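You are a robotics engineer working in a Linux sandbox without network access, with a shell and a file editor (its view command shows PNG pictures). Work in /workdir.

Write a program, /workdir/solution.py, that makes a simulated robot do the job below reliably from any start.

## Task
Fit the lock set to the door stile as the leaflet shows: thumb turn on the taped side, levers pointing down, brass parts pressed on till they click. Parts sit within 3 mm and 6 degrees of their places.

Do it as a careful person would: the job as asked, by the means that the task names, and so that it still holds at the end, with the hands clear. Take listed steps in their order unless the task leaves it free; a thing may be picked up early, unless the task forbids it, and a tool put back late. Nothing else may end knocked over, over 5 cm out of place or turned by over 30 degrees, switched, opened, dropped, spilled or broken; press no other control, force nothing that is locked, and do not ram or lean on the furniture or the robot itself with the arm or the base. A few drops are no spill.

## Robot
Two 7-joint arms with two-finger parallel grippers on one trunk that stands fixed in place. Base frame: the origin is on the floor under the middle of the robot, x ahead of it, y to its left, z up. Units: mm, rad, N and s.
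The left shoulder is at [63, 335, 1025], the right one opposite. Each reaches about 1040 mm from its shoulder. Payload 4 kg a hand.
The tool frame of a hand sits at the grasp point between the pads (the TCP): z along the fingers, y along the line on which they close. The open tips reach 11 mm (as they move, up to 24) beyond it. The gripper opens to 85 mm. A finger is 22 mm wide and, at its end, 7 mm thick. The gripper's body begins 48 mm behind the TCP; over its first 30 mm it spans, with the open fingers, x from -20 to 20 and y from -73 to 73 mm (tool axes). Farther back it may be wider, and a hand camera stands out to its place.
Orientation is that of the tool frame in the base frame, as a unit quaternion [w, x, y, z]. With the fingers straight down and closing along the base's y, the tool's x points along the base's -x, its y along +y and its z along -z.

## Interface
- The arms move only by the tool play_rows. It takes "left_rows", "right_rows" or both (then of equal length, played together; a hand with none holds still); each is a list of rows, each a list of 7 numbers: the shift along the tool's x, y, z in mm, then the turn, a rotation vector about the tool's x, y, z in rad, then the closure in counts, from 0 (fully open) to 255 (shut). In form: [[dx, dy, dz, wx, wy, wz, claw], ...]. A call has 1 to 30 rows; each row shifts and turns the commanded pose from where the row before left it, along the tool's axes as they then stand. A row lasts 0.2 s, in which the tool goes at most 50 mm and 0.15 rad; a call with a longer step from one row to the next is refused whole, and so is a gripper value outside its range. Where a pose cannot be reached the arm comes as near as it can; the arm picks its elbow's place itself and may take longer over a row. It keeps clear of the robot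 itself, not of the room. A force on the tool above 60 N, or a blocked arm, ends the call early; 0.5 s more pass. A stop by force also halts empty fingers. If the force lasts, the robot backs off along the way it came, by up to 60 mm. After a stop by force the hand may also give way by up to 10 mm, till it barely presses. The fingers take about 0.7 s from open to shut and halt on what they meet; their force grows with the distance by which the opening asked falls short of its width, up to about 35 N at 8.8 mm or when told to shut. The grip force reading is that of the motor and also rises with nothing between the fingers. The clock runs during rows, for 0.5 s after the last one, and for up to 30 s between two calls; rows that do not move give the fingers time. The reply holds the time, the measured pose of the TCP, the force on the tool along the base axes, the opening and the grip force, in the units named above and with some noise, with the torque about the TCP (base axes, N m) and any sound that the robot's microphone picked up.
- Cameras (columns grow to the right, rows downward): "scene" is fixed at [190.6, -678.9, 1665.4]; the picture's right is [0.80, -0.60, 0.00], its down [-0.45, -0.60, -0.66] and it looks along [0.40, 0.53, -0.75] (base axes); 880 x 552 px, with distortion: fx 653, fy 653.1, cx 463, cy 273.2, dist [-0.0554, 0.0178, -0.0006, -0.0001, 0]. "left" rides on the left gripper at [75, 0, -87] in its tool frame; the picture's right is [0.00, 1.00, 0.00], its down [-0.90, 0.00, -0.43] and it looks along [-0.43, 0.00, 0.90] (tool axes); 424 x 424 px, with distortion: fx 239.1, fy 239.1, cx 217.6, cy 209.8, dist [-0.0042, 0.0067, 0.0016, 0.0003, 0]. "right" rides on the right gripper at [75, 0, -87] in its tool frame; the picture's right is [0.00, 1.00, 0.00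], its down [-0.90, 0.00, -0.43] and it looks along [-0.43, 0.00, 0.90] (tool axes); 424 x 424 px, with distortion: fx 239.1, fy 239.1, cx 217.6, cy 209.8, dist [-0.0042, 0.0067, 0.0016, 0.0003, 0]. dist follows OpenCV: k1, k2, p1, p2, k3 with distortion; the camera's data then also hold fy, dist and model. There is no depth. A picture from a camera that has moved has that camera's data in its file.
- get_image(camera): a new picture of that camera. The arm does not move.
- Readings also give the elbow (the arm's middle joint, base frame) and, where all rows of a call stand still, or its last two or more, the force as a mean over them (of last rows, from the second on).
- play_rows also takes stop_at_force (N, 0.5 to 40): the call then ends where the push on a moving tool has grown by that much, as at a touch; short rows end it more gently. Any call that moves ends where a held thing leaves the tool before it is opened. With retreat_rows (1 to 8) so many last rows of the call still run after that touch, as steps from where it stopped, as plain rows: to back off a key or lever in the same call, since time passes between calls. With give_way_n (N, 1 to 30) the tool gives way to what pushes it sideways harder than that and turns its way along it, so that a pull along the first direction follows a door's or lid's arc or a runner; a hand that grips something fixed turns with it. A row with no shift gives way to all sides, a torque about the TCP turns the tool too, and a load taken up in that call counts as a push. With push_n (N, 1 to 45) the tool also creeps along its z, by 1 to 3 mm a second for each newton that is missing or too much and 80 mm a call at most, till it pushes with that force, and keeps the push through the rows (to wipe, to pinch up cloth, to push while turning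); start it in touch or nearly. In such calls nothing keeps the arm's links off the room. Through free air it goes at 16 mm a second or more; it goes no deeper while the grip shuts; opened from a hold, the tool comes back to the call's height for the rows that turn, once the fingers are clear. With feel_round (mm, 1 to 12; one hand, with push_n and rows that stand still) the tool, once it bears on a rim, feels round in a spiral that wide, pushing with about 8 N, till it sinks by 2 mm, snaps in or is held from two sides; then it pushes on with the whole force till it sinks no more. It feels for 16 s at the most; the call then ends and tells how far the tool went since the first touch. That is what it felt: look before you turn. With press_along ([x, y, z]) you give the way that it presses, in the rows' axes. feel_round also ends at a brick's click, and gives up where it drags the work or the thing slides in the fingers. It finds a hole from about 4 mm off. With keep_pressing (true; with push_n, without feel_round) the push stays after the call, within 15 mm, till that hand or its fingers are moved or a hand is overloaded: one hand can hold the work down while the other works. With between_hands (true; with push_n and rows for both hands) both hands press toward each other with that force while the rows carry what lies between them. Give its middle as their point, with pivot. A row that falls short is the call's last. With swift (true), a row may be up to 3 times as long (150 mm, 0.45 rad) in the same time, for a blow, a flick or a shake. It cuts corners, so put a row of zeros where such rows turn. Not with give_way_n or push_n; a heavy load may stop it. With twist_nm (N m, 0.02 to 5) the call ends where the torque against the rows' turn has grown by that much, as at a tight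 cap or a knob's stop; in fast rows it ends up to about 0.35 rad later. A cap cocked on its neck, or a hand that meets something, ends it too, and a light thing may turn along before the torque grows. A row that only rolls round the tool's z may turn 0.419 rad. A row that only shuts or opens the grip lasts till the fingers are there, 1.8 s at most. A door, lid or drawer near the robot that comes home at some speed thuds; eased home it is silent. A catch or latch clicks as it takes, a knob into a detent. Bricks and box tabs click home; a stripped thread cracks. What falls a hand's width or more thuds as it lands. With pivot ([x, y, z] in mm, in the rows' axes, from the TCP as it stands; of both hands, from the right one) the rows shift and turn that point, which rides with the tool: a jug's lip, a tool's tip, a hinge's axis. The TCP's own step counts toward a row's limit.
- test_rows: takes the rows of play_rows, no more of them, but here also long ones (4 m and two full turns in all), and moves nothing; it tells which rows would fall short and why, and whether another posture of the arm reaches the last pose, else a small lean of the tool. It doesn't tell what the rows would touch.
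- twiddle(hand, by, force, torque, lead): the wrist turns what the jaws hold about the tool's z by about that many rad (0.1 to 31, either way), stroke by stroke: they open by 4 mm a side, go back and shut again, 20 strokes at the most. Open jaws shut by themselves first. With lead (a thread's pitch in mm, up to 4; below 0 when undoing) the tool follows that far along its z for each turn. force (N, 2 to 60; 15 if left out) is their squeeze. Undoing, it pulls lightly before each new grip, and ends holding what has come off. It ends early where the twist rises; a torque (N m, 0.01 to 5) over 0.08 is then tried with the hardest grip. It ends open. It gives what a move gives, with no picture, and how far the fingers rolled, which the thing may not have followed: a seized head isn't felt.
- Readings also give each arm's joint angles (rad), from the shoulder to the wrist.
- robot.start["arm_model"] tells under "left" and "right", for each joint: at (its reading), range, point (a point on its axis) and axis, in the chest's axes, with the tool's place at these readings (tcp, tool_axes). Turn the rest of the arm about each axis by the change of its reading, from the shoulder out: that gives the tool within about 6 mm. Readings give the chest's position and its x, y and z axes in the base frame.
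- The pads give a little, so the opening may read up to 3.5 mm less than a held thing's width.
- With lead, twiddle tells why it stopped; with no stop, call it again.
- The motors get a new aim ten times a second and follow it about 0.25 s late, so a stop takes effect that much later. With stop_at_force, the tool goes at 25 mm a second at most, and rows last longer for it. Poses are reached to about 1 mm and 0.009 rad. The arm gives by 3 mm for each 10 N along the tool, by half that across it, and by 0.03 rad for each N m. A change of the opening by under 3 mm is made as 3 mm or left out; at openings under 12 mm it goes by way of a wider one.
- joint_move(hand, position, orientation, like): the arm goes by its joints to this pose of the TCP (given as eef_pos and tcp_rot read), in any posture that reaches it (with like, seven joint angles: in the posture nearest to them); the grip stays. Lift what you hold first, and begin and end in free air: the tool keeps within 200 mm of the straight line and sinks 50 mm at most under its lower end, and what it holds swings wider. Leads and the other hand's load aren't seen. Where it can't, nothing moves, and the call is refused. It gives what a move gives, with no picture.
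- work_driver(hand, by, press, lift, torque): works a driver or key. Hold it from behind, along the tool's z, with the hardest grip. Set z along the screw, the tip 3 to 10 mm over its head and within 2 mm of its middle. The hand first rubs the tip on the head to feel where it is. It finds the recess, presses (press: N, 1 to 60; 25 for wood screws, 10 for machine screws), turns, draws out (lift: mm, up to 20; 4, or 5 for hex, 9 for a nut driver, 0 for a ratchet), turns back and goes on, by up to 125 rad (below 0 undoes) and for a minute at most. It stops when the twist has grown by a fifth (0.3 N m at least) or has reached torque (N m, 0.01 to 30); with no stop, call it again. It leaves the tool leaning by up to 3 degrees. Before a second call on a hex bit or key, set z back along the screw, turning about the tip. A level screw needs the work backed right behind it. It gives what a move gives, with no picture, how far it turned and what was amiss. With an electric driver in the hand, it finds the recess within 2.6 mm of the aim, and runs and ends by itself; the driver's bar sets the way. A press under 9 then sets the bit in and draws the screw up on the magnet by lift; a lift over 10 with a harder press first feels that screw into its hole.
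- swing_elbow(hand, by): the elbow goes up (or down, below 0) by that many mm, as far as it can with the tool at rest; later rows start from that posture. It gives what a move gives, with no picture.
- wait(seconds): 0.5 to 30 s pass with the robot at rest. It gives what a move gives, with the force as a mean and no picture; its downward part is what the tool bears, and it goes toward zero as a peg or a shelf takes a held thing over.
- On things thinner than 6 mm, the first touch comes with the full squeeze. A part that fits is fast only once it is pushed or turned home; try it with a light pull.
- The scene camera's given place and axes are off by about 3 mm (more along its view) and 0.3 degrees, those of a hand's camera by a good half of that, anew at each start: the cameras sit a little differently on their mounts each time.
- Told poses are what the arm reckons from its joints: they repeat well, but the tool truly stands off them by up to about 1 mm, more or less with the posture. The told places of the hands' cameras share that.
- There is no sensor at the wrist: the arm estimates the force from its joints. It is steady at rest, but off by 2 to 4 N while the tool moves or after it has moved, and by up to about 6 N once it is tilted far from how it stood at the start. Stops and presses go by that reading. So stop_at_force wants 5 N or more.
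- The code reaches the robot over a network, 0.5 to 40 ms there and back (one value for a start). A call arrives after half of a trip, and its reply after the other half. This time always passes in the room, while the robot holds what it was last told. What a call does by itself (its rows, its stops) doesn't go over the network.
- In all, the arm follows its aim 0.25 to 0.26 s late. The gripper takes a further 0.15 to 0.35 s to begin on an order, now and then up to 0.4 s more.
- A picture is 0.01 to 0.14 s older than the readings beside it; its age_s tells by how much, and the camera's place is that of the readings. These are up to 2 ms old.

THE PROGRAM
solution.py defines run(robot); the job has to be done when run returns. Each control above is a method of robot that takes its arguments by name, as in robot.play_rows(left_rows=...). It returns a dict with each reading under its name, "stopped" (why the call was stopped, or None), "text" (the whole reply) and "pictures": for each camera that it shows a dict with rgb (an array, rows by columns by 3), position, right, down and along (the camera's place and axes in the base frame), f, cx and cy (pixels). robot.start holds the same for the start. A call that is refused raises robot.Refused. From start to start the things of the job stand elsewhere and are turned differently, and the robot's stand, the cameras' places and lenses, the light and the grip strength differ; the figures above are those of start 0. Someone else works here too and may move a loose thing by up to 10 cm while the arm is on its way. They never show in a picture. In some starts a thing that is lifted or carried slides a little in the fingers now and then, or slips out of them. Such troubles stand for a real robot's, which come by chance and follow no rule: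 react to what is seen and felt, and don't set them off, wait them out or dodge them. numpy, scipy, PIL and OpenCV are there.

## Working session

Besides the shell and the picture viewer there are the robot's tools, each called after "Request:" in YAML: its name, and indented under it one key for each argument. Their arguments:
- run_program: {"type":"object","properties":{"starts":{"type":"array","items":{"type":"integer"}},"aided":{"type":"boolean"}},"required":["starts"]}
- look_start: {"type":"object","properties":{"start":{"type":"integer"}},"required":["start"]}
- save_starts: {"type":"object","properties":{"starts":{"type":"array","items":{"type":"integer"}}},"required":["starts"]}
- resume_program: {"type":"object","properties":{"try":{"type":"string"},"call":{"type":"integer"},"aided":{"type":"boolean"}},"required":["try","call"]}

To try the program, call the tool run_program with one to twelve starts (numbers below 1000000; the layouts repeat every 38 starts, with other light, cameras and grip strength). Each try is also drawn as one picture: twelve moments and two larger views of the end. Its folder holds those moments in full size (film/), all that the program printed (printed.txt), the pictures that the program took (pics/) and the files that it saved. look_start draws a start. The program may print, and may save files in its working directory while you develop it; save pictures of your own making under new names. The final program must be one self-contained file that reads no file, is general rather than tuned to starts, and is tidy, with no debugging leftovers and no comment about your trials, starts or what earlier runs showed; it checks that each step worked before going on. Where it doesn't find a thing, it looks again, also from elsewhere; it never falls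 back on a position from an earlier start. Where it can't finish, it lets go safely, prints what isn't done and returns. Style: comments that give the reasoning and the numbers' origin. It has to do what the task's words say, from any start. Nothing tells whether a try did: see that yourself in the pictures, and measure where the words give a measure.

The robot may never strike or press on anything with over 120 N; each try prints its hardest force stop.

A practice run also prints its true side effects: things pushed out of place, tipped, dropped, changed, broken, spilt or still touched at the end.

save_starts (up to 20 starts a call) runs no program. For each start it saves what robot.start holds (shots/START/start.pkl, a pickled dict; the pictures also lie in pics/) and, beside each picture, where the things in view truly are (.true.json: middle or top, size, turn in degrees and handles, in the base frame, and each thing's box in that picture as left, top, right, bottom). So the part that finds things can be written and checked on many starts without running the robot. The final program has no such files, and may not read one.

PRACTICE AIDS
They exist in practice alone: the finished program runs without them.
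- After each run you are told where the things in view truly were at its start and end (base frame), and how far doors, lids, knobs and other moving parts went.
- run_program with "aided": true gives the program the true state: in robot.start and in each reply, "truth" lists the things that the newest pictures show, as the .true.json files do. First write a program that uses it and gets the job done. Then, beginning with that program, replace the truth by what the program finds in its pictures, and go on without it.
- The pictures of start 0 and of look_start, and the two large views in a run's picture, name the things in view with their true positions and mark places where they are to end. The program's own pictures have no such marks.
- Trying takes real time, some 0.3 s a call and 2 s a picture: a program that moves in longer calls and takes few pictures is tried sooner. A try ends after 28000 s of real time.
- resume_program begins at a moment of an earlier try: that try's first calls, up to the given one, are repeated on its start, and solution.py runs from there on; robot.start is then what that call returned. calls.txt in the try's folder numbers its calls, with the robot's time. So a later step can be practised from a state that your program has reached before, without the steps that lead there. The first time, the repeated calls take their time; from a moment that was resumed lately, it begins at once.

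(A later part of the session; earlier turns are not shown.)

```bash
cd /workdir; cat src/h_bench.py src/i_plan.py
```

```text
# ---------------------------------------------------------------------------
# Keeping track of what is where.
# ---------------------------------------------------------------------------

# Points on the bench (stile's frame) to look at: the two sides first, then what those views miss.
LOOKOUTS = [(0, 240), (0, -240), (-170, 70), (-170, -70), (190, 130), (150, -110), (-110, 440), (-110, -440),
            (190, 400), (120, -400)]


def look_down(arm, point, distance, screens, steepness=90):
    """A view of a point on the bench, from as near that angle (degrees) as the arm comfortably gets."""
    eyes = [(rise, eye) for rise, eye in eyes_round(point, distance, (90, 78, 66, 54))
            if not any(hidden(model, T, eye, point[None] + 10 * Z, grow=15)[0] for model, T in screens)]
    arm.face(point, [(0.03 * abs(steepness - rise) + (steepness < 90) * arm.rig.chance.uniform(), eye) for rise, eye in eyes])
    return arm.look()


class Bench:
    def __init__(self, rig):
        self.rig, self.room = rig, rig.room
        kinds = make_kinds()
        self.parts = [Part(kinds[name]) for name in [*kinds, "rose", "lever"]]
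        self.stile = self.taped = self.leaflet = None

    def all(self, name):
        return [part for part in self.parts if part.kind.name == name]

    def fitted(self, but=None):
        return [(part.kind.model, self.stile @ part.place) for part in self.parts if part.place is not None and part is not but]

    def screens(self, but=None):
        """What may hide the bench."""
        return [(STILE + BRACKETS, self.stile)] + self.fitted(but) + ([] if self.leaflet is None else [(LEAFLET, self.leaflet)])

    def chart(self, view):
        return Chart(view, self.stile, self.screens())

    def lay(self, part, lie, spot):
        """Note that a part lies at a spot."""
        part.lie, part.at, part.last = lie, spot @ lie.T, spot[:3, 3]
        self.room.put(part, part.kind.model, part.at)
        if lie is self.all("lock")[0].kind.lies[0]:
            self.room.put("holder", HOLDER, spot)

    def forget(self, part):
        part.at = None
        self.room.remove(part)

    def refute(self, part):
        """Note that a sighting came to nothing: from afar, a wooden stand may pass for a part."""
        part.refuted.append(part.last)
        self.forget(part)

    def fix(self, part, place):
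        """Note that a part is at its place (stile's frame)."""
        part.arm, part.place, part.last = None, place, apply(self.stile, place[:3, 3])
        self.room.put(part, part.kind.model, self.stile @ place)

    def unfix(self, part):
        part.place, part.disturbed, part.misses = None, True, 0
        part.clicked = part.pressed = part.done = False
        self.room.remove(part)

    def missing(self):
        return [part for part in self.parts if part.at is None and part.arm is None and part.place is None]

    def locate_stile(self, views):
        """Find the stile roughly in the first views, and then exactly in two close ones, which are returned.

        The right pose has over a third of its outline on edges from afar, and over half from near.
        """
        self.stile, share = find_stile(views)
        for arm in self.rig.arms * 2:
            if share > 0.33:
                self.room.put("fixed", STILE + BRACKETS + WALLS, self.stile)
                views = [self.look_out(x, y) for x, y in LOOKOUTS[:2]]
                near = scan(STILE, self.stile, views, spread(16, 16, 0, 2, [turn(Z, a * DEG) for a in range(-3, 4)]))
                self.stile, share = fit(STILE, near, views, (3, 3, 0.3, 0.05, 0.05, 2), reach=4)
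                if share > 0.45:
                    return views
            # Look again, straight down on this arm's half of the space before the robot.
            self.stile, share = find_stile([look_down(arm, np.array([580, 100 * arm.side - 80, BENCH_Z]), 520, [])])
            arm.park()
        raise Trouble("the stile wasn't found")

    def survey(self):
        """Find the stile, its tape, the leaflet and the parts."""
        pictures = self.rig.reading["pictures"]
        for arm in self.rig.arms:
            arm.calibrate(pictures[arm.name])
        # Until the bench has been seen, the hands stay above the tallest thing on it, the leaflet.
        self.room.put("unseen", [Box((250, 2000), (-2000, 2000), (0, 1010))], np.eye(4))
        self.room.put("bench", [Box((-2000, 2000), (-2000, 2000), (0, BENCH_Z))], np.eye(4))
        views = self.locate_stile([View(pictures["scene"])] + [arm.view(pictures[arm.name]) for arm in self.rig.arms])
        self.room.put("fixed", STILE + BRACKETS + WALLS, self.stile)
        self.room.top = apply(self.stile, (BENCH.low + BENCH.high) / 2)[:2], (BENCH.high - BENCH.low)[:2] / 2
        self.leaflet = find_leaflet([self.chart(view) for view in views + [View(self.rig.picture("scene"))]], self.stile)
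        if self.leaflet is not None:
            self.room.put("leaflet", LEAFLET, self.leaflet)
        self.room.remove("unseen")
        self.taped = taped_side(itertools.chain(views, (self.look_out(x, y, 420) for x, y in LOOKOUTS[2:4])), self.stile)
        self.spot(self.missing(), [self.chart(view) for view in views])
        self.search(self.missing(), LOOKOUTS[2:])

    def look_out(self, x, y, distance=520, steepness=90):
        arm = self.rig.arm(y)
        if np.linalg.norm(arm.other.at[:2, 3] - apply(self.stile, (x, y, 0))[:2]) < 300:
            arm.other.park()
        return look_down(arm, apply(self.stile, (x, y, -180)), distance, self.screens(), steepness)

    def search(self, parts, lookouts, steepness=90):
        """Look from place after place till the parts are found."""
        for x, y in lookouts:
            parts = [part for part in parts if part.at is None]
            if not parts:
                return
            try:
                self.spot(parts, [self.chart(self.look_out(x, y, 420, steepness))])
            except Trouble:
                continue

    def find(self, part):
        """Look for a lost part, first where it was last, and then all over again aslant, out of the glare."""
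        lookouts, part.disturbed = LOOKOUTS, True
        if part.last is not None:
            last = np.clip(apply(inv(self.stile), part.last)[:2], (-200, -600), (250, 600))
            last[1] = np.copysign(max(abs(last[1]), 70), last[1])  # beside the stile, not on it
            self.search([part], [last])
            lookouts = [last] + sorted(LOOKOUTS, key=lambda point: np.linalg.norm(point - last))
        self.search([part], lookouts, 66)
        if part.at is None:
            part.refuted.clear()  # with nothing better in sight, they get another chance
            self.search([part], lookouts)
        if part.at is None:
            raise Trouble("it wasn't found")

    def sighting(self, kind, lie, chart, spot, twins):
        """Measure a thing at a spot; the red knob is what tells the indicator from the thumb turn."""
        spot, score = lie.measure(chart, spot, twins)
        if lie is kind.lies[0] and kind.name in ("indicator", "thumb turn"):
            red = chart.read("red", apply(spot, circle(shift(z=21), 4, 2)[0])).mean() > 0
            score *= red == (kind.name == "indicator")
        return spot, score

    def is_taken(self, lie, spot, but):
        """Whether another part is known to lie there."""
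        probes = apply(spot, lie.inner) - 2 * Z
        return any(hidden(part.kind.model, part.at, 1e6 * Z, probes * (1, 1, 0) + BENCH_Z * Z, grow=2).mean() > 0.3
                   for part in self.parts if part.at is not None and part is not but and part.kind.grips and but.kind.grips)

    def spot(self, parts, charts):
        """Give places to those of the parts that the charts show, the surest sightings first.

        False sightings score about a quarter less than true ones; that much is taken off for each
        one refuted nearby.
        """
        sightings = []
        for kind in {part.kind.name: part.kind for part in parts}.values():
            alike = [part for part in parts if part.kind is kind]
            for lie, chart in itertools.product(dict.fromkeys(lie for part in alike for lie in part.lies), charts):
                for guess in lie.guesses(chart, 4):
                    spot, score = self.sighting(kind, lie, chart, guess, lie.twins)
                    score *= 0.75 ** sum(np.linalg.norm(spot[:3, 3] - place) < 60 for part in alike for place in part.refuted)
                    if score > kind.least:
                        doubt = 0.7 if lie.stand and any(part.doubted for part in alike) else 1
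                        sightings.append((score * lie.odds(chart, spot) * doubt, spot, kind, lie))
        parts = list(parts)
        for _, spot, kind, lie in sorted(sightings, key=lambda sighting: -sighting[0]):
            part = next((part for part in parts if part.kind is kind), None)
            if part and not self.is_taken(lie, spot, part):
                self.lay(part, lie, spot)
                parts.remove(part)

    def refresh(self, view, wanted, anew):
        """Measure the parts that a close view shows; any may have been moved meanwhile.

        With `anew`, the wanted part's way of lying is decided afresh, as it is seen better now.
        Without, the fingers are about to hide it, and a poorer score will do.
        """
        chart, moved = self.chart(view), []
        for part in self.parts:
            if part.at is not None and (part is wanted or part.lie.shown(chart, part.spot) > 0.8):
                twins = part.lie.twins if anew and part is wanted else (0,)
                spot, score = self.sighting(part.kind, part.lie, chart, part.spot, twins)
                unsure = anew and part is wanted and (part.disturbed or part.doubted) and part.lie in part.lies
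                if score > part.kind.least * (1 if anew else 0.7) and not unsure:
                    self.lay(part, part.lie, spot)
                else:
                    moved.append(part)
        if wanted in moved:
            self.forget(wanted)
            wanted.disturbed = True
        self.spot(moved, [chart])

    def gauge(self, part, views):
        """Find how high each end of a fallen spindle lies, as it may lean on the rest.

        It has been measured in the first view, so its ends lie on two of that view's rays.
        """
        model, eye = part.kind.model, views[0].eye
        rays = apply(part.at, model[0].high[2] * np.array([-Z, Z])) - eye
        changes = []
        for heights in itertools.product(BENCH_Z + np.arange(3, RAIL_TOP + 15, 1.5), repeat=2):
            a, b = eye + rays * ((heights - eye[2]) / rays[:, 2])[:, None]
            changes.append(inv(part.at) @ aim((a + b) / 2, b - a, part.at[:3, 0]))
        at = fit(model, scan(model, part.at, views, changes), views, (1.5, 1.5, 3, 2, 2, 0.1), reach=3)[0]
        spot = pose((*at[:2, 3], BENCH_Z)) @ turn(Z, yaw_of(part.spot))
        self.lay(part, Lie(model, inv(spot) @ at, stand=RAIL_TOP), spot)

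    def free_spots(self, part, lie, side):
        """Spots on one side where a part could lie with room round it, by places, the easiest for both arms first."""
        places = apply(self.stile, level_grid(np.arange(-150, 150, 35), side * np.arange(105, 421, 35), -180).reshape(-1, 3))
        places[:, 2] = BENCH_Z
        for place in places[np.argsort(cdist(places, [arm.shoulder for arm in self.rig.arms]).max(1))]:
            spots = np.array([pose(place) @ roll for roll in rolls(12)])
            balls = np.array([placed(spot @ lie.T, part.kind.balls) for spot in spots])
            yield spots[(self.room.gap(balls, skip=[part, "bench"]) > 20) & on_bench(self.stile, balls[..., :3], 25).all(1)]
# ---------------------------------------------------------------------------
# Choosing arms and grips.  Costs are about 0 for an easy pose and 1 for a strained one.
# ---------------------------------------------------------------------------

HOVER, NEAR = 120.0, 45.0  # how far back along the fingers the hand stops to look at a part
STAND_OFF = 55.0  # how far before its entry a part is first held, with the boss still in view
LEEWAY = 12.0  # how much wider than a part the fingers open
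UPRIGHT = -np.cos(50 * DEG)  # a hand goes down to the bench at 50 degrees off upright at most
HAND_OVER, RELAY = 5.0, 15.0  # what it costs to pass a part on in the air, or by way of the bench


def approach(T, *distances):
    return [T @ shift(z=-distance) for distance in distances]


def camera_below(T):
    """A camera above the hand sees the stile's top and stays clear of the bench."""
    return 0.3 * (1 - T[2, 0])


def works_on(arm, frame):
    """Each arm keeps to its own face of the stile; the top is open to both."""
    return arm.side * frame[1, 2] > -0.5


class Planner:
    """The ways to bring one part to one place."""

    def __init__(self, bench, part, place):
        self.bench, self.room, self.arms = bench, bench.room, bench.rig.arms
        self.part, self.kind, self.place = part, part.kind, place
        self.finals, self.meetings = {}, {}
        for arm, grip in itertools.product(self.arms, self.kind.grips):
            way = grip.final and self.way_in(arm, grip)
            if way:
                self.finals[arm, grip] = way[0] + grip.cost
        if not self.finals:
            raise Trouble("no hand can get at its place")

    def cost(self, arm, route, grip):
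        tightness = self.room.tightness(route[::-1], (grip.width + LEEWAY, grip.width), self.part)
        return tightness + arm.effort(route) if np.isfinite(tightness) else np.inf

    def way_down(self, arm, T, grip):
        """The cost of going down to a pose on the bench."""
        return self.cost(arm, approach(T, HOVER, 80, NEAR, 20, 0), grip) if T[2, 2] < UPRIGHT else np.inf

    def way_in(self, arm, grip):
        """Cost and pose (stile's frame) of the best among the part's like poses at its place."""
        options = []
        for goal in (self.place @ like for like in self.kind.turns):
            heights = self.kind.entry + STAND_OFF, self.kind.entry, self.kind.short
            route = [self.bench.stile @ goal @ shift(z=z) @ grip.T for z in heights]
            route[0] = shift(y=arm.side * self.kind.peek) @ route[0]
            if works_on(arm, goal):
                options.append((self.cost(arm, route, grip) + camera_below(route[0]), goal))
        return cheapest(options)

    def meeting_places(self):
        """Costs and points for a hand-over, low beside the stile; its far side is for parts that must cross anyway."""
        side = np.sign(self.part.last[1] - self.bench.stile[1, 3])
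        for x, y, z in itertools.product((-130, -60, 10), (150, 220, -150, -220), (-40, 30, 140)):
            point = apply(self.bench.stile, (x, side * y, z))
            yield self.room.risk(point) + (y < 0) * (0.5 if side * self.place[1, 3] < 0 else 6), point

    def takings(self, taker, hold):
        """The six best ways (cost, like turn, grip) to take a part that the other hand has in a hold."""
        giving, ways = np.vstack([hand_balls(hold.width), hand_balls(hold.width + LEEWAY)]), []
        for grip in (grip for arm, grip in self.finals if arm is taker):
            coming = np.vstack([hand_balls(grip.width)] + [placed(T, hand_balls(grip.width + LEEWAY))
                                                           for T in approach(np.eye(4), 0, 25, 50)])
            for like in self.kind.turns:
                room = between(placed(inv(hold.T) @ like @ grip.T, coming), giving)
                if room > 2:  # but more is better, as the part may sit 4 mm off in the hold
                    ways.append((self.finals[taker, grip] + 3 / room, like, grip))
        return sorted(ways, key=lambda way: way[0])[:6]

    def meeting(self, giver, hold):
        """Cost, the giver's pose, the part's like turn and the taker's grip for a hand-over."""
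        key = giver, hold, self.part.last[1] > self.bench.stile[1, 3]
        if key not in self.meetings:
            ways, places = [], list(self.meeting_places())
            for onward, like, grip in self.takings(giver.other, hold):
                T = inv(hold.T) @ like @ grip.T
                # Each hand comes from its own side, and together they point down or ahead.
                both = aim((0, 0, 0), Z + T[:3, 2] + 1e-3 * X, Z - T[:3, 2])
                for pitch, yaw in itertools.product((0, 30, 60, -30), (0, 25, -25)):
                    lean = turn(Z, yaw * DEG) @ turn(Y, -pitch * DEG) @ aim((0, 0, 0), -Z, -giver.side * Y) @ inv(both)
                    ways += [(cost + onward + 0.003 * (abs(pitch) + abs(yaw)), pose(point) @ lean, like, grip)
                             for cost, point in places]
            options = [(np.inf,)]
            for cost, tool, like, grip in sorted(ways, key=lambda way: way[0]):
                if cost > min(option[0] for option in options) - 0.5:
                    break
                taking = tool @ inv(hold.T) @ like @ grip.T
                balls = [placed(T, OPEN_BALLS) for T in approach(tool, 0, 70) + approach(taking, 80, 0)]
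                if self.room.gap(np.vstack([*balls, placed(tool @ inv(hold.T), self.kind.balls)]), skip=[self.part]) > 35:
                    cost += giver.effort(approach(tool, 0, 70))
                    if cost < min(option[0] for option in options):
                        options.append((cost + giver.other.effort(approach(taking, 80, 0)), tool, like, grip))
            self.meetings[key] = cheapest(options)
        return self.meetings[key]

    def pick(self, at):
        """Cost, arm, grip and tool pose with which to take the part up where it lies `at`."""
        def least(arm, grip):
            onward = self.finals.get((arm, grip), HAND_OVER + min(self.finals.values()))
            return grip.cost + self.part.failures.count((arm, grip)) + onward

        options = [(np.inf,)]
        for arm, grip in sorted(itertools.product(self.arms, self.kind.grips), key=lambda pair: least(*pair)):
            if least(arm, grip) > min(option[0] for option in options) - 0.1:
                break
            way = cheapest((self.way_down(arm, T, grip), T) for T in (at @ like @ grip.reach for like in self.kind.turns))
            if way:
                cost = way[0] + least(arm, grip)
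                if (arm, grip) not in self.finals:
                    cost += self.meeting(arm, grip)[0] if self.meeting(arm, grip) else RELAY - HAND_OVER
                options.append((cost, arm, grip, way[1]))
        return cheapest(options)

    def way_out(self, arm):
        """Poses by which a part that has just been gripped is lifted, and then one in free air.

        It goes straight up by 45 mm, as the lock stands 32 mm deep in its holder, but first aside
        where a fitted part overhangs it.  It goes on up, or back by the way the hand came.
        """
        def route(aside, end):
            return [shift(z=3) @ arm.aimed, shift(*aside, 3) @ arm.aimed, shift(*aside, 45) @ arm.aimed, shift(*aside) @ end]

        def crowding(route):
            """How much nearer to things it comes than it is now."""
            poses = [blend(a, b, share) for a, b in itertools.pairwise([arm.aimed] + route) for share in np.linspace(0, 1, 10)]
            gaps = self.room.gap(np.array([placed(T, arm.carried()) for T in poses]), skip=["bench"])
            return np.maximum(min(gaps[0] - 2, 2) - gaps, 0).sum()

        def cost(route):
            tight = max(30 - self.room.gap(placed(route[-1], arm.carried())), 0) / 15
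            detour = gap(*route[:2])[0] / 30
            return crowding(route) + min(arm.strain(route), 20) + detour + tight + self.room.risk(route[-1][:3, 3])

        asides = [np.zeros(2)]
        if crowding(route(asides[0], arm.haven)):
            asides += [far * roll[:2, 0] for far in (30, 60, 90) for roll in rolls(12)]
        return min((route(aside, end) for aside in asides for end in (arm.haven, shift(z=100) @ arm.aimed)), key=cost)

    def resting_places(self, arm, grip, side):
        """Lies, spots and tool poses in which the arm could put the part down, the easiest first."""
        for lie in self.kind.lies + self.kind.falls:
            hold = min((lie.T @ like @ grip.T for like in self.kind.turns), key=lambda T: T[2, 2])
            # Fingers that reach past the part meet the bench first, and it falls the last few mm.
            hold[2, 3] += max(4.5 - placed(hold, finger_balls(grip.width))[:, 2].min(), 0)
            for spots in self.bench.free_spots(self.part, lie, side) if hold[2, 2] < UPRIGHT and not lie.stand else ():
                costs = [self.way_down(arm, spot @ hold, grip) for spot in spots]
                yield from [(lie, spots[i], spots[i] @ hold) for i in np.argsort(costs)[:3] if costs[i] < 2]

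    def relay(self, arm, grip):
        """A resting place, if possible on this side of the stile and one from which the part can go straight on."""
        near = np.sign(arm.at[1, 3] - self.bench.stile[1, 3])
        places = [place for side in (near, -near) for place in itertools.islice(self.resting_places(arm, grip, side), 15)]
        if not places:
            raise Trouble("there is no room to put it down")
        return next((place for place in places if (self.pick(place[1] @ place[0].T) or [np.inf])[0] < RELAY), places[0])


def touch_pose(bench, part, frame, ways):
    """The arm and the one of some ways in which it best sets its finger tips on a part at `frame` (stile's frame)."""
    options = []
    for button in ways:
        route = [bench.stile @ frame @ shift(z=z) @ button.T for z in (80, 0)]
        # Tips that lie flat on the part are the surest, so leaning counts threefold.
        cost = (bench.room.tightness(route[1:], [button.width], part) + bench.room.tightness(route[:1], [OPEN], part)
                + 3 * button.cost + camera_below(route[0]))
        for arm in bench.rig.arms:
            if works_on(arm, frame) and np.isfinite(cost):
                length, angle = gap(arm.at, route[0])
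                options.append((cost + arm.effort(route) + 0.2 * angle + 0.5 * (length > 200), arm, button))
    if not cheapest(options):
        raise Trouble(f"no hand can press on the {part.kind.name}")
    return cheapest(options)[1:]
```

```bash
cd /workdir; cat src/g_parts.py src/i_watch.py
```

```text
# ---------------------------------------------------------------------------
# The parts: how they lie, how they are held and how they go in.
# Each goes in along the -z of its own frame.
# ---------------------------------------------------------------------------

def fingertips(at, down, axes, width):
    """The pose with these axes at which the fingers, going `down`, reach as far as `at`.

    A leaning finger leads with a corner, so `at` moves toward that: 8 of 11 mm at 30 degrees.
    """
    slope = axes[:, 0] @ down
    aside = 8 * np.clip(slope / 0.5, -1, 1)
    tip = at - down * (11 - abs(aside)) * abs(slope) - aside * axes[:, 0]
    return pose(tip, axes) @ shift(z=-tip_reach(width))


class Grip:
    """The tool's pose T in a part's frame; a `final` grip can put the part in its place.

    `reach` is its pose at the part on the bench; it differs if the part swings square in the fingers.
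    """

    def __init__(self, T, width, cost, final, reach=None):
        self.T, self.width, self.cost, self.final = T, width, cost, final
        self.reach = T if reach is None else reach


def pinches(at, down, across, width, leans=(0, 12, -12, 23, -23, 34, -34, 45, -45), cost=0.0, final=False):
    """Grips that close along `across` and lean about it, with the camera on either side.

    Upright is best; else the camera sees more from the upper side of the leaning hand.
    """
    grips = []
    for lean, flip in itertools.product(leans, (1, -1)):
        axes = (aim((0, 0, 0), down, flip * np.cross(across, down)) @ turn(Y, flip * lean * DEG))[:3, :3]
        extra = 0.012 * abs(lean) + 0.5 * (abs(lean) > 40) + 0.2 * (flip * lean < 0)
        grips.append(Grip(fingertips(np.array(at, float), down, axes, width), width, cost + extra, final))
    return grips


def buttons(at, width=0, closing=(Y, -X)):
    """Ways to set the finger tips down on a part's outer side."""
    return [grip for across in closing for grip in pinches(at, -Z, across, width, (0, 15, -15, 30, -30))]


class Kind:
    """
    lies, falls: how it is laid out, and how else it may come to lie once it has fallen
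    turns: the turns that leave it the same
    entry: how far from its place it is held before it goes in, about 5 mm short of any touch
    short: how far from its place the fingers have to let go
    buttons: how it is pressed home
    clicks: whether it snaps on
    peek: how far aside it is first held, where it would hide the stile from the hand's camera
    least: the lowest score at which a sighting counts
    """

    def __init__(self, name, model, lies, falls=(), grips=(), turns=(np.eye(4),), entry=0.0, short=0.0,
                 buttons=(), clicks=True, peek=0.0, least=0.45):
        self.name, self.model, self.lies, self.falls, self.grips, self.turns = name, model, lies, list(falls), grips, turns
        self.entry, self.short, self.buttons, self.clicks, self.peek, self.least = entry, short, buttons, clicks, peek, least
        self.balls = np.column_stack([spaced(edge_points(model), 40), np.full(40, 3.0)])
        self.mouth = entry - 5 + self.balls[:, 2].min()  # how far from its place its front first touches


class Part:
    def __init__(self, kind):
        self.kind = kind
        self.at = self.lie = None  # its pose and how it lies, while it is on the bench
        self.arm = self.grip = self.held = None  # `held` is its pose in the tool frame
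        self.place = None  # its pose in the stile's frame, once it is in
        self.last = None  # where it was last known to be
        self.disturbed = self.clicked = self.done = False
        self.pressed = False  # whether it has been pushed all the way, with nothing heard to come loose since
        self.misses = 0  # tries to pass it on or put it in since it was gripped, or to push it home since
        self.failures = []  # the arms and grips with which taking it up went wrong
        self.refuted = []  # places where it seemed to lie, but wasn't seen from near or couldn't be got at
        self.doubted = False  # whether the fingers last shut on nothing, so that it may lie lower than it seemed

    @property
    def spot(self):
        return self.at @ inv(self.lie.T)

    @property
    def lies(self):
        """How it may lie.  From afar a rose looks alike either way up, so that is left for the closest look."""
        if self.kind.name == "rose":
            return [self.lie or self.kind.lies[0]]
        return self.kind.lies + self.kind.falls * self.disturbed

    def off(self, place):
        """Where the hand has it, in the frame of its place."""
        return (inv(place) @ self.arm.at @ self.held)[:3, 3]

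    def brought(self, place, height):
        """The hand's aim that brings it to a height over its place, by what the arm is measured to lack."""
        return pose((height - self.off(place)[2]) * place[:3, 2]) @ self.arm.aimed


RAIL_TOP = 20.0
UPSIDE_DOWN = turn(X, np.pi)
# Finger tips on the stile's top, 6 mm to either side of the faceplate and between latch and bolt.
ASTRIDE = buttons((-2.5, 0, 1), 36, [Y])


def spindle_kind(name, model, half, thickness, short):
    """Held at its outer end by a hand that leans outward; between the rails the fingers go deep."""
    lying = [aim((0, 0, z + thickness / 2), X, Z) for z in (RAIL_TOP, 0)]
    return Kind(name, model, [Lie(model, lying[0], 2, stand=RAIL_TOP, wood=0.9)], [Lie(model, lying[1], 2, askew=5.0)],
                pinches((-8, 0, half - 2), -X, -Y, thickness, (30, 45), final=True)
                + pinches((1 - thickness / 2, 0, half - 7), -X, -Y, thickness, (20, 30), 0.6, final=True),
                [roll @ flip for roll in rolls(4) for flip in (np.eye(4), UPSIDE_DOWN)],
                entry=HALF_THICK + BOSS_HEIGHT + half + 5, short=short, buttons=buttons((0, 0, half)), clicks=False, least=0.55)


def tipped(model, radius, rim_height, top_radius, top_height, roll=0.0):
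    """A disc with a knob that lies on its side, on the disc's front edge and the knob's end."""
    slant = np.arctan2(radius - top_radius, top_height - rim_height)
    T = turn(Y, np.pi / 2 + slant) @ shift(-radius, 0, -rim_height) @ turn(Z, roll)
    return Lie(model, T, askew=3.0)


def rim_pinches(radius, across):
    """Grips on the rim of a disc that lies face down or on its side."""
    downs = [side * np.cross(across, Z) for side in (1, -1)]
    return (pinches((0, 0, 8), Z, across, 2 * radius, (0, 15, -15))
            + [grip for down in downs for grip in pinches(6 * down + 4 * Z, down, across, 2 * radius)])


def lever_pinches(down):
    """Grips on a lever that lies flat: on its handle, also a little askew as that is round, or on its neck."""
    grips = pinches(NECK * Z - 60 * X + 7.5 * down, down, Z, 18.8) + pinches(20 * Z + 7.5 * down, down, X, 18.8, cost=1.0)
    for askew in (turn(X, a * DEG) for a in (14, -14)):
        grips += pinches(NECK * Z - 70 * X + 3 * apply(askew, down), apply(askew, down), askew[:3, 2], 18.8, cost=1.5)
    return grips


def blade_pinches():
    """Grips on the thumb turn's blade.  In a tight corner the hand comes 20 degrees askew; the
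    blade then rises by 4 mm as it tips square."""
    grips = pinches((0, 0, 21), -Z, Y, 7.6, final=True)
    return grips + [Grip(grip.T, grip.width, grip.cost + 2.5, True, shift(z=32) @ turn(X, a * DEG) @ shift(z=-28) @ grip.T)
                    for grip in grips for a in (20, -20)]


def flat_lock_pinches(down):
    """Grips on a lock that lies on its side: on the ends of its latch or bolt, or on a tip of its forend.

    Leaning fingers take the bolt further out, to clear the forend.
    """
    grips = pinches((-38.5, 0, 12.5) + 9 * down, down, X, 22, [0], 2.0)
    for z, lean in ((12.5, 0), (16, 25), (18, -25), (18, -40)):
        grips += pinches((38.8, 0, z) + 9 * down, down, X, 32, [lean * down[1]], 2.0)
    for x in (79, -79):
        grips += pinches((x, 0, -1.5) + 9 * down, down, Z, 3, (0, 12, -12, 23, -23, 34, -34), 2.5)
    return grips


def make_kinds():
    lever_flat = [shift(z=9.4) @ aim((0, 0, 0), side * Y, X) @ shift(45, 0, -29) for side in (1, -1)]
    lever_propped = shift(45, 0, 3.7) @ turn(Y, -23 * DEG)  # on the socket's rim and the handle's end
    # On its side the lock rests on the forend and the case's bottom edge, 3.6 degrees off level.
    lock_flat = [shift(0, -side * 30, 12) @ turn(X, side * 86.4 * DEG) for side in (1, -1)]
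    kinds = [
        Kind("lock", LOCK, [Lie(LOCK, shift(z=89), 2, (0, 180), stand=40, wood=0.45)],
             [Lie(LOCK, shift(z=81), 2, (0, 180))] + [Lie(LOCK + HUBS, T, askew=6.0) for T in lock_flat],
             pinches((37, 0, 1.5), -Z, Y, 9.6, (15, -15, 25, -25, 35, -35, 45, -45), final=True)
             + flat_lock_pinches(Y) + flat_lock_pinches(-Y),
             entry=90, buttons=buttons((0, 0, 0)), clicks=False, peek=60, least=0.25),
        spindle_kind("long spindle", LONG_SPINDLE, 54, 8, short=5),
        spindle_kind("short spindle", SHORT_SPINDLE, 38, 6, short=14),
        Kind("faceplate", FACEPLATE, [Lie(FACEPLATE, shift(z=RAIL_TOP + 3), 2, (0, 180), stand=RAIL_TOP, wood=0.55)],
             [Lie(FACEPLATE, shift(z=3), 2, (0, 180))],
             pinches((42, 0, -6), -Z, Y, 24, (0, 15, -15, 25, -25), final=True)
             + pinches((0, 0, -6), -Z, Y, 24, (0, 15, -15, 25, -25), 0.4, final=True)
             + pinches((0, 0, -2.5), -Z, Y, 24, (0, 10, -10), 1.0, final=True),
             entry=25, short=8, buttons=buttons((-5, 0, 0)), least=0.5),
        Kind("indicator", INDICATOR, [Lie(INDICATOR, np.eye(4), 0)],
             [Lie(INDICATOR, shift(z=21) @ UPSIDE_DOWN, 0), tipped(INDICATOR, 20.1, 9.2, 11.8, 20.6)],
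             pinches((0, 0, 10.4), -Z, Y, 24.2, final=True) + rim_pinches(20.1, Y), rolls(24),
             entry=20, buttons=buttons((0, 0, 21)), least=0.35),
        Kind("thumb turn", THUMB_TURN, [Lie(THUMB_TURN, np.eye(4), 0, range(0, 180, 30))],
             [tipped(THUMB_TURN, 20.1, 9.2, 3.8, 36.3, np.pi / 2), tipped(THUMB_TURN, 20.1, 9.2, 14.7, 36.3)],
             blade_pinches() + rim_pinches(20.1, X) + rim_pinches(20.1, Y)
             + [grip for roll in rolls(12)[:6] for grip in pinches((0, 0, 1.8), -Z, roll[:3, 0], 40.2)], rolls(2),
             entry=20, buttons=buttons((0, 0, 36.3)), least=0.35),
        Kind("rose", ROSE, [Lie(ROSE, np.eye(4), 0)], [Lie(ROSE, shift(z=10) @ UPSIDE_DOWN, 0)],
             pinches((0, 0, 1.8), -Z, Y, 50.2, final=True) + pinches((0, 0, 8.2), Z, Y, 50.2), rolls(24),
             entry=37, buttons=buttons((0, 0, 10), 20), least=0.4),
        # A lever is taken up by its handle and passed to the other hand, which holds it along the neck.
        Kind("lever", LEVER, [Lie(LEVER, T) for T in lever_flat], [Lie(LEVER, lever_propped, askew=6.0)],
             pinches((-3, 0, 21), -Z, Y, 18.8, (0, 15, -15), final=True)
             + [grip for side in (1, -1) for grip in lever_pinches(side * Y)],
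             entry=28, buttons=buttons((-2, 0, 57)), least=0.3),
        Kind("rest", REST, [Lie(REST, np.eye(4), 2)], least=0.25)]
    return {kind.name: kind for kind in kinds}




# ---------------------------------------------------------------------------
# Watching the work.  A hand's camera lies in the very plane in which a part slides
# between the pads, so held and fitted parts are measured by the other hand's camera.
# ---------------------------------------------------------------------------

# Slides between the pads that are looked for (tool axes): up to 8 mm and 16 degrees.
SLIDES = spread(8, 0, 8, 1.0, [turn(Y, a * DEG) for a in range(-16, 17)])
STILE_MARKS = spaced(edge_points(STILE_WOOD[1:3]), 30)
DISCS = ("rose", "indicator", "thumb turn")


def hand_screen(arm, tool=None):
    return hand_shape(arm.width) + HAND_BODY, arm.at if tool is None else tool


def stile_in(bench, views, screens=()):
    """The stile as an arm sees it from where it is: that cancels the arm's own error of about 1 mm."""
    return fit(STILE, bench.stile, views, (2, 2, 2, 0.1, 0.1, 0.5), reach=5, screens=bench.fitted() + list(screens))[0]


def watch(bench, arm, part, at, merit, tools):
    """Aim an arm's camera at a part that is `at` a pose by the stile.

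    `merit` rates a line of sight from 0 to 1; the other hand is at the first of `tools` and will
    go on to the others.
    """
    points = apply(at, part.kind.balls[:, :3])
    middle, hand = points.mean(0), hand_screen(arm.other, tools[0])
    nearest = 200 + np.ptp(points, axis=0).max() / 2
    eyes = [eye for more in (0, 90) for _, eye in eyes_round(middle, nearest + more, range(15, 91, 15))]
    shown = np.array([1 - np.any([hidden(*screen, eye, points, grow=1) for screen in bench.screens(part) + [hand]], 0).mean()
                      for eye in eyes])
    # What counts, by weight: the line of sight, how much shows of the part and of the stile, nearness, a short way.
    marks = apply(bench.stile, STILE_MARKS)
    costs = [4 * (1 - merit(unit(eye - middle))) + 3 * (1 - share) + 2 * hidden(*hand, eye, marks).mean()
             + (np.linalg.norm(eye - middle) - nearest) / 120 + np.linalg.norm(eye - (arm.at @ arm.mount)[:3, 3]) / 1000
             for eye, share in zip(eyes, shown / max(shown.max(), 0.01))]
    arm.face(middle, zip(costs, eyes), np.vstack([placed(T, arm.other.carried()) for T in tools]))


def settled(model, T, view, near, far, slack, screens):
    """Fit a model among the changes `near` its pose T, unless one of the `far` ones fits clearly better."""
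    close, away = (fit(model, scan(model, T, [view], changes, screens), [view], slack, 3.0, screens) for changes in (near, far))
    return away if away[1] > close[1] + 0.06 else close


def held_pose(part, view, tool, slack, screens):
    """Where a view across the pads shows a held part, the hand being at `tool`."""
    pads = shift(z=tip_reach(part.grip.width) - 8)
    model, screens = posed(part.kind.model, inv(pads) @ part.held), [hand_screen(part.arm, tool), *screens]
    T, _ = settled(model, tool @ pads, view, spread(2, min(slack[1], 2), 2, 0.5), SLIDES, slack, screens)
    return T @ inv(pads) @ part.held


def is_hollow(view, spot):
    """Whether a rose at a spot lies hollow side up.

    Its far inner wall is then darker than the rim above it, by a fifth or more; on its smooth
    face the brightness rises outward by an eighth at most.
    """
    top = spot @ shift(z=10)
    x, y, _ = apply(inv(top), view.eye)
    angles, radii = np.meshgrid(np.arctan2(-y, -x) + np.linspace(-1.4, 1.4, 29), np.arange(17, 24.1, 0.5))
    probes = apply(top, np.dstack([radii * np.cos(angles), radii * np.sin(angles), 0 * radii]))
    green = np.log(view.colours(view.project(probes))[..., 1] + 10)
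    return np.median((green - np.minimum.accumulate(green)).max(0)) > 0.15


def is_brass(view, at):
    """Whether a disc `at` a pose would be where brass shows (yellowness 0.4 or more), and not the like boss (0)."""
    probes = apply(at, circle(shift(z=5), 16, 4)[0])
    return np.percentile(tints(view.colours(view.project(probes[None])))[..., 1], 75) > 0.2


def stands_out(bench, part):
    """How far out of its place a fitted part stands, seen from the side; raises Lost if it isn't there.

    Steel may be as bright as the bench behind it, so it is looked for from up to three sides.
    """
    axis, tried = (bench.stile @ part.place)[:3, 2], []
    # Only a spindle can go in too far.
    heights = np.arange(-8, part.kind.short + 8, 0.5) if "spindle" in part.kind.name else np.arange(0, part.kind.entry, 0.5)
    for _ in range(3):
        arm = min(bench.rig.arms, key=lambda arm: abs(arm.at[:3, 2] @ axis))
        watch(bench, arm, part, bench.stile @ part.place,
              lambda way: (1 - (way @ axis) ** 2) * all(way @ before < 0.85 for before in tried), [arm.other.at])
        view, hand = arm.look(), hand_screen(arm.other)
        stile = stile_in(bench, [view], [hand])
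        # The margin round what hides would swallow the edges of the faceplate, which lies flush.
        sunk = shift(z=-1.5 if part.kind.name == "faceplate" else 0)
        screens = [hand] + [(model, sunk @ T) for model, T in [(STILE, stile), *bench.fitted(but=part)]]
        place = stile @ part.place
        far = [shift(z=z) for z in heights if part.kind.name not in DISCS or is_brass(view, place @ shift(z=z))]
        if far:
            near = [change for change in far if abs(change[2, 3]) < 2] or far
            T, share = settled(part.kind.model, place, view, near, far, (0.7, 0.7, 1.5, 0.5, 0.5, 1), screens)
            if share > 0.25:  # of its outline on edges; grain and the things behind give about 0.1
                return (inv(place) @ T)[2, 3]
        tried.append(unit(view.eye - place[:3, 3]))
    raise Lost()
```

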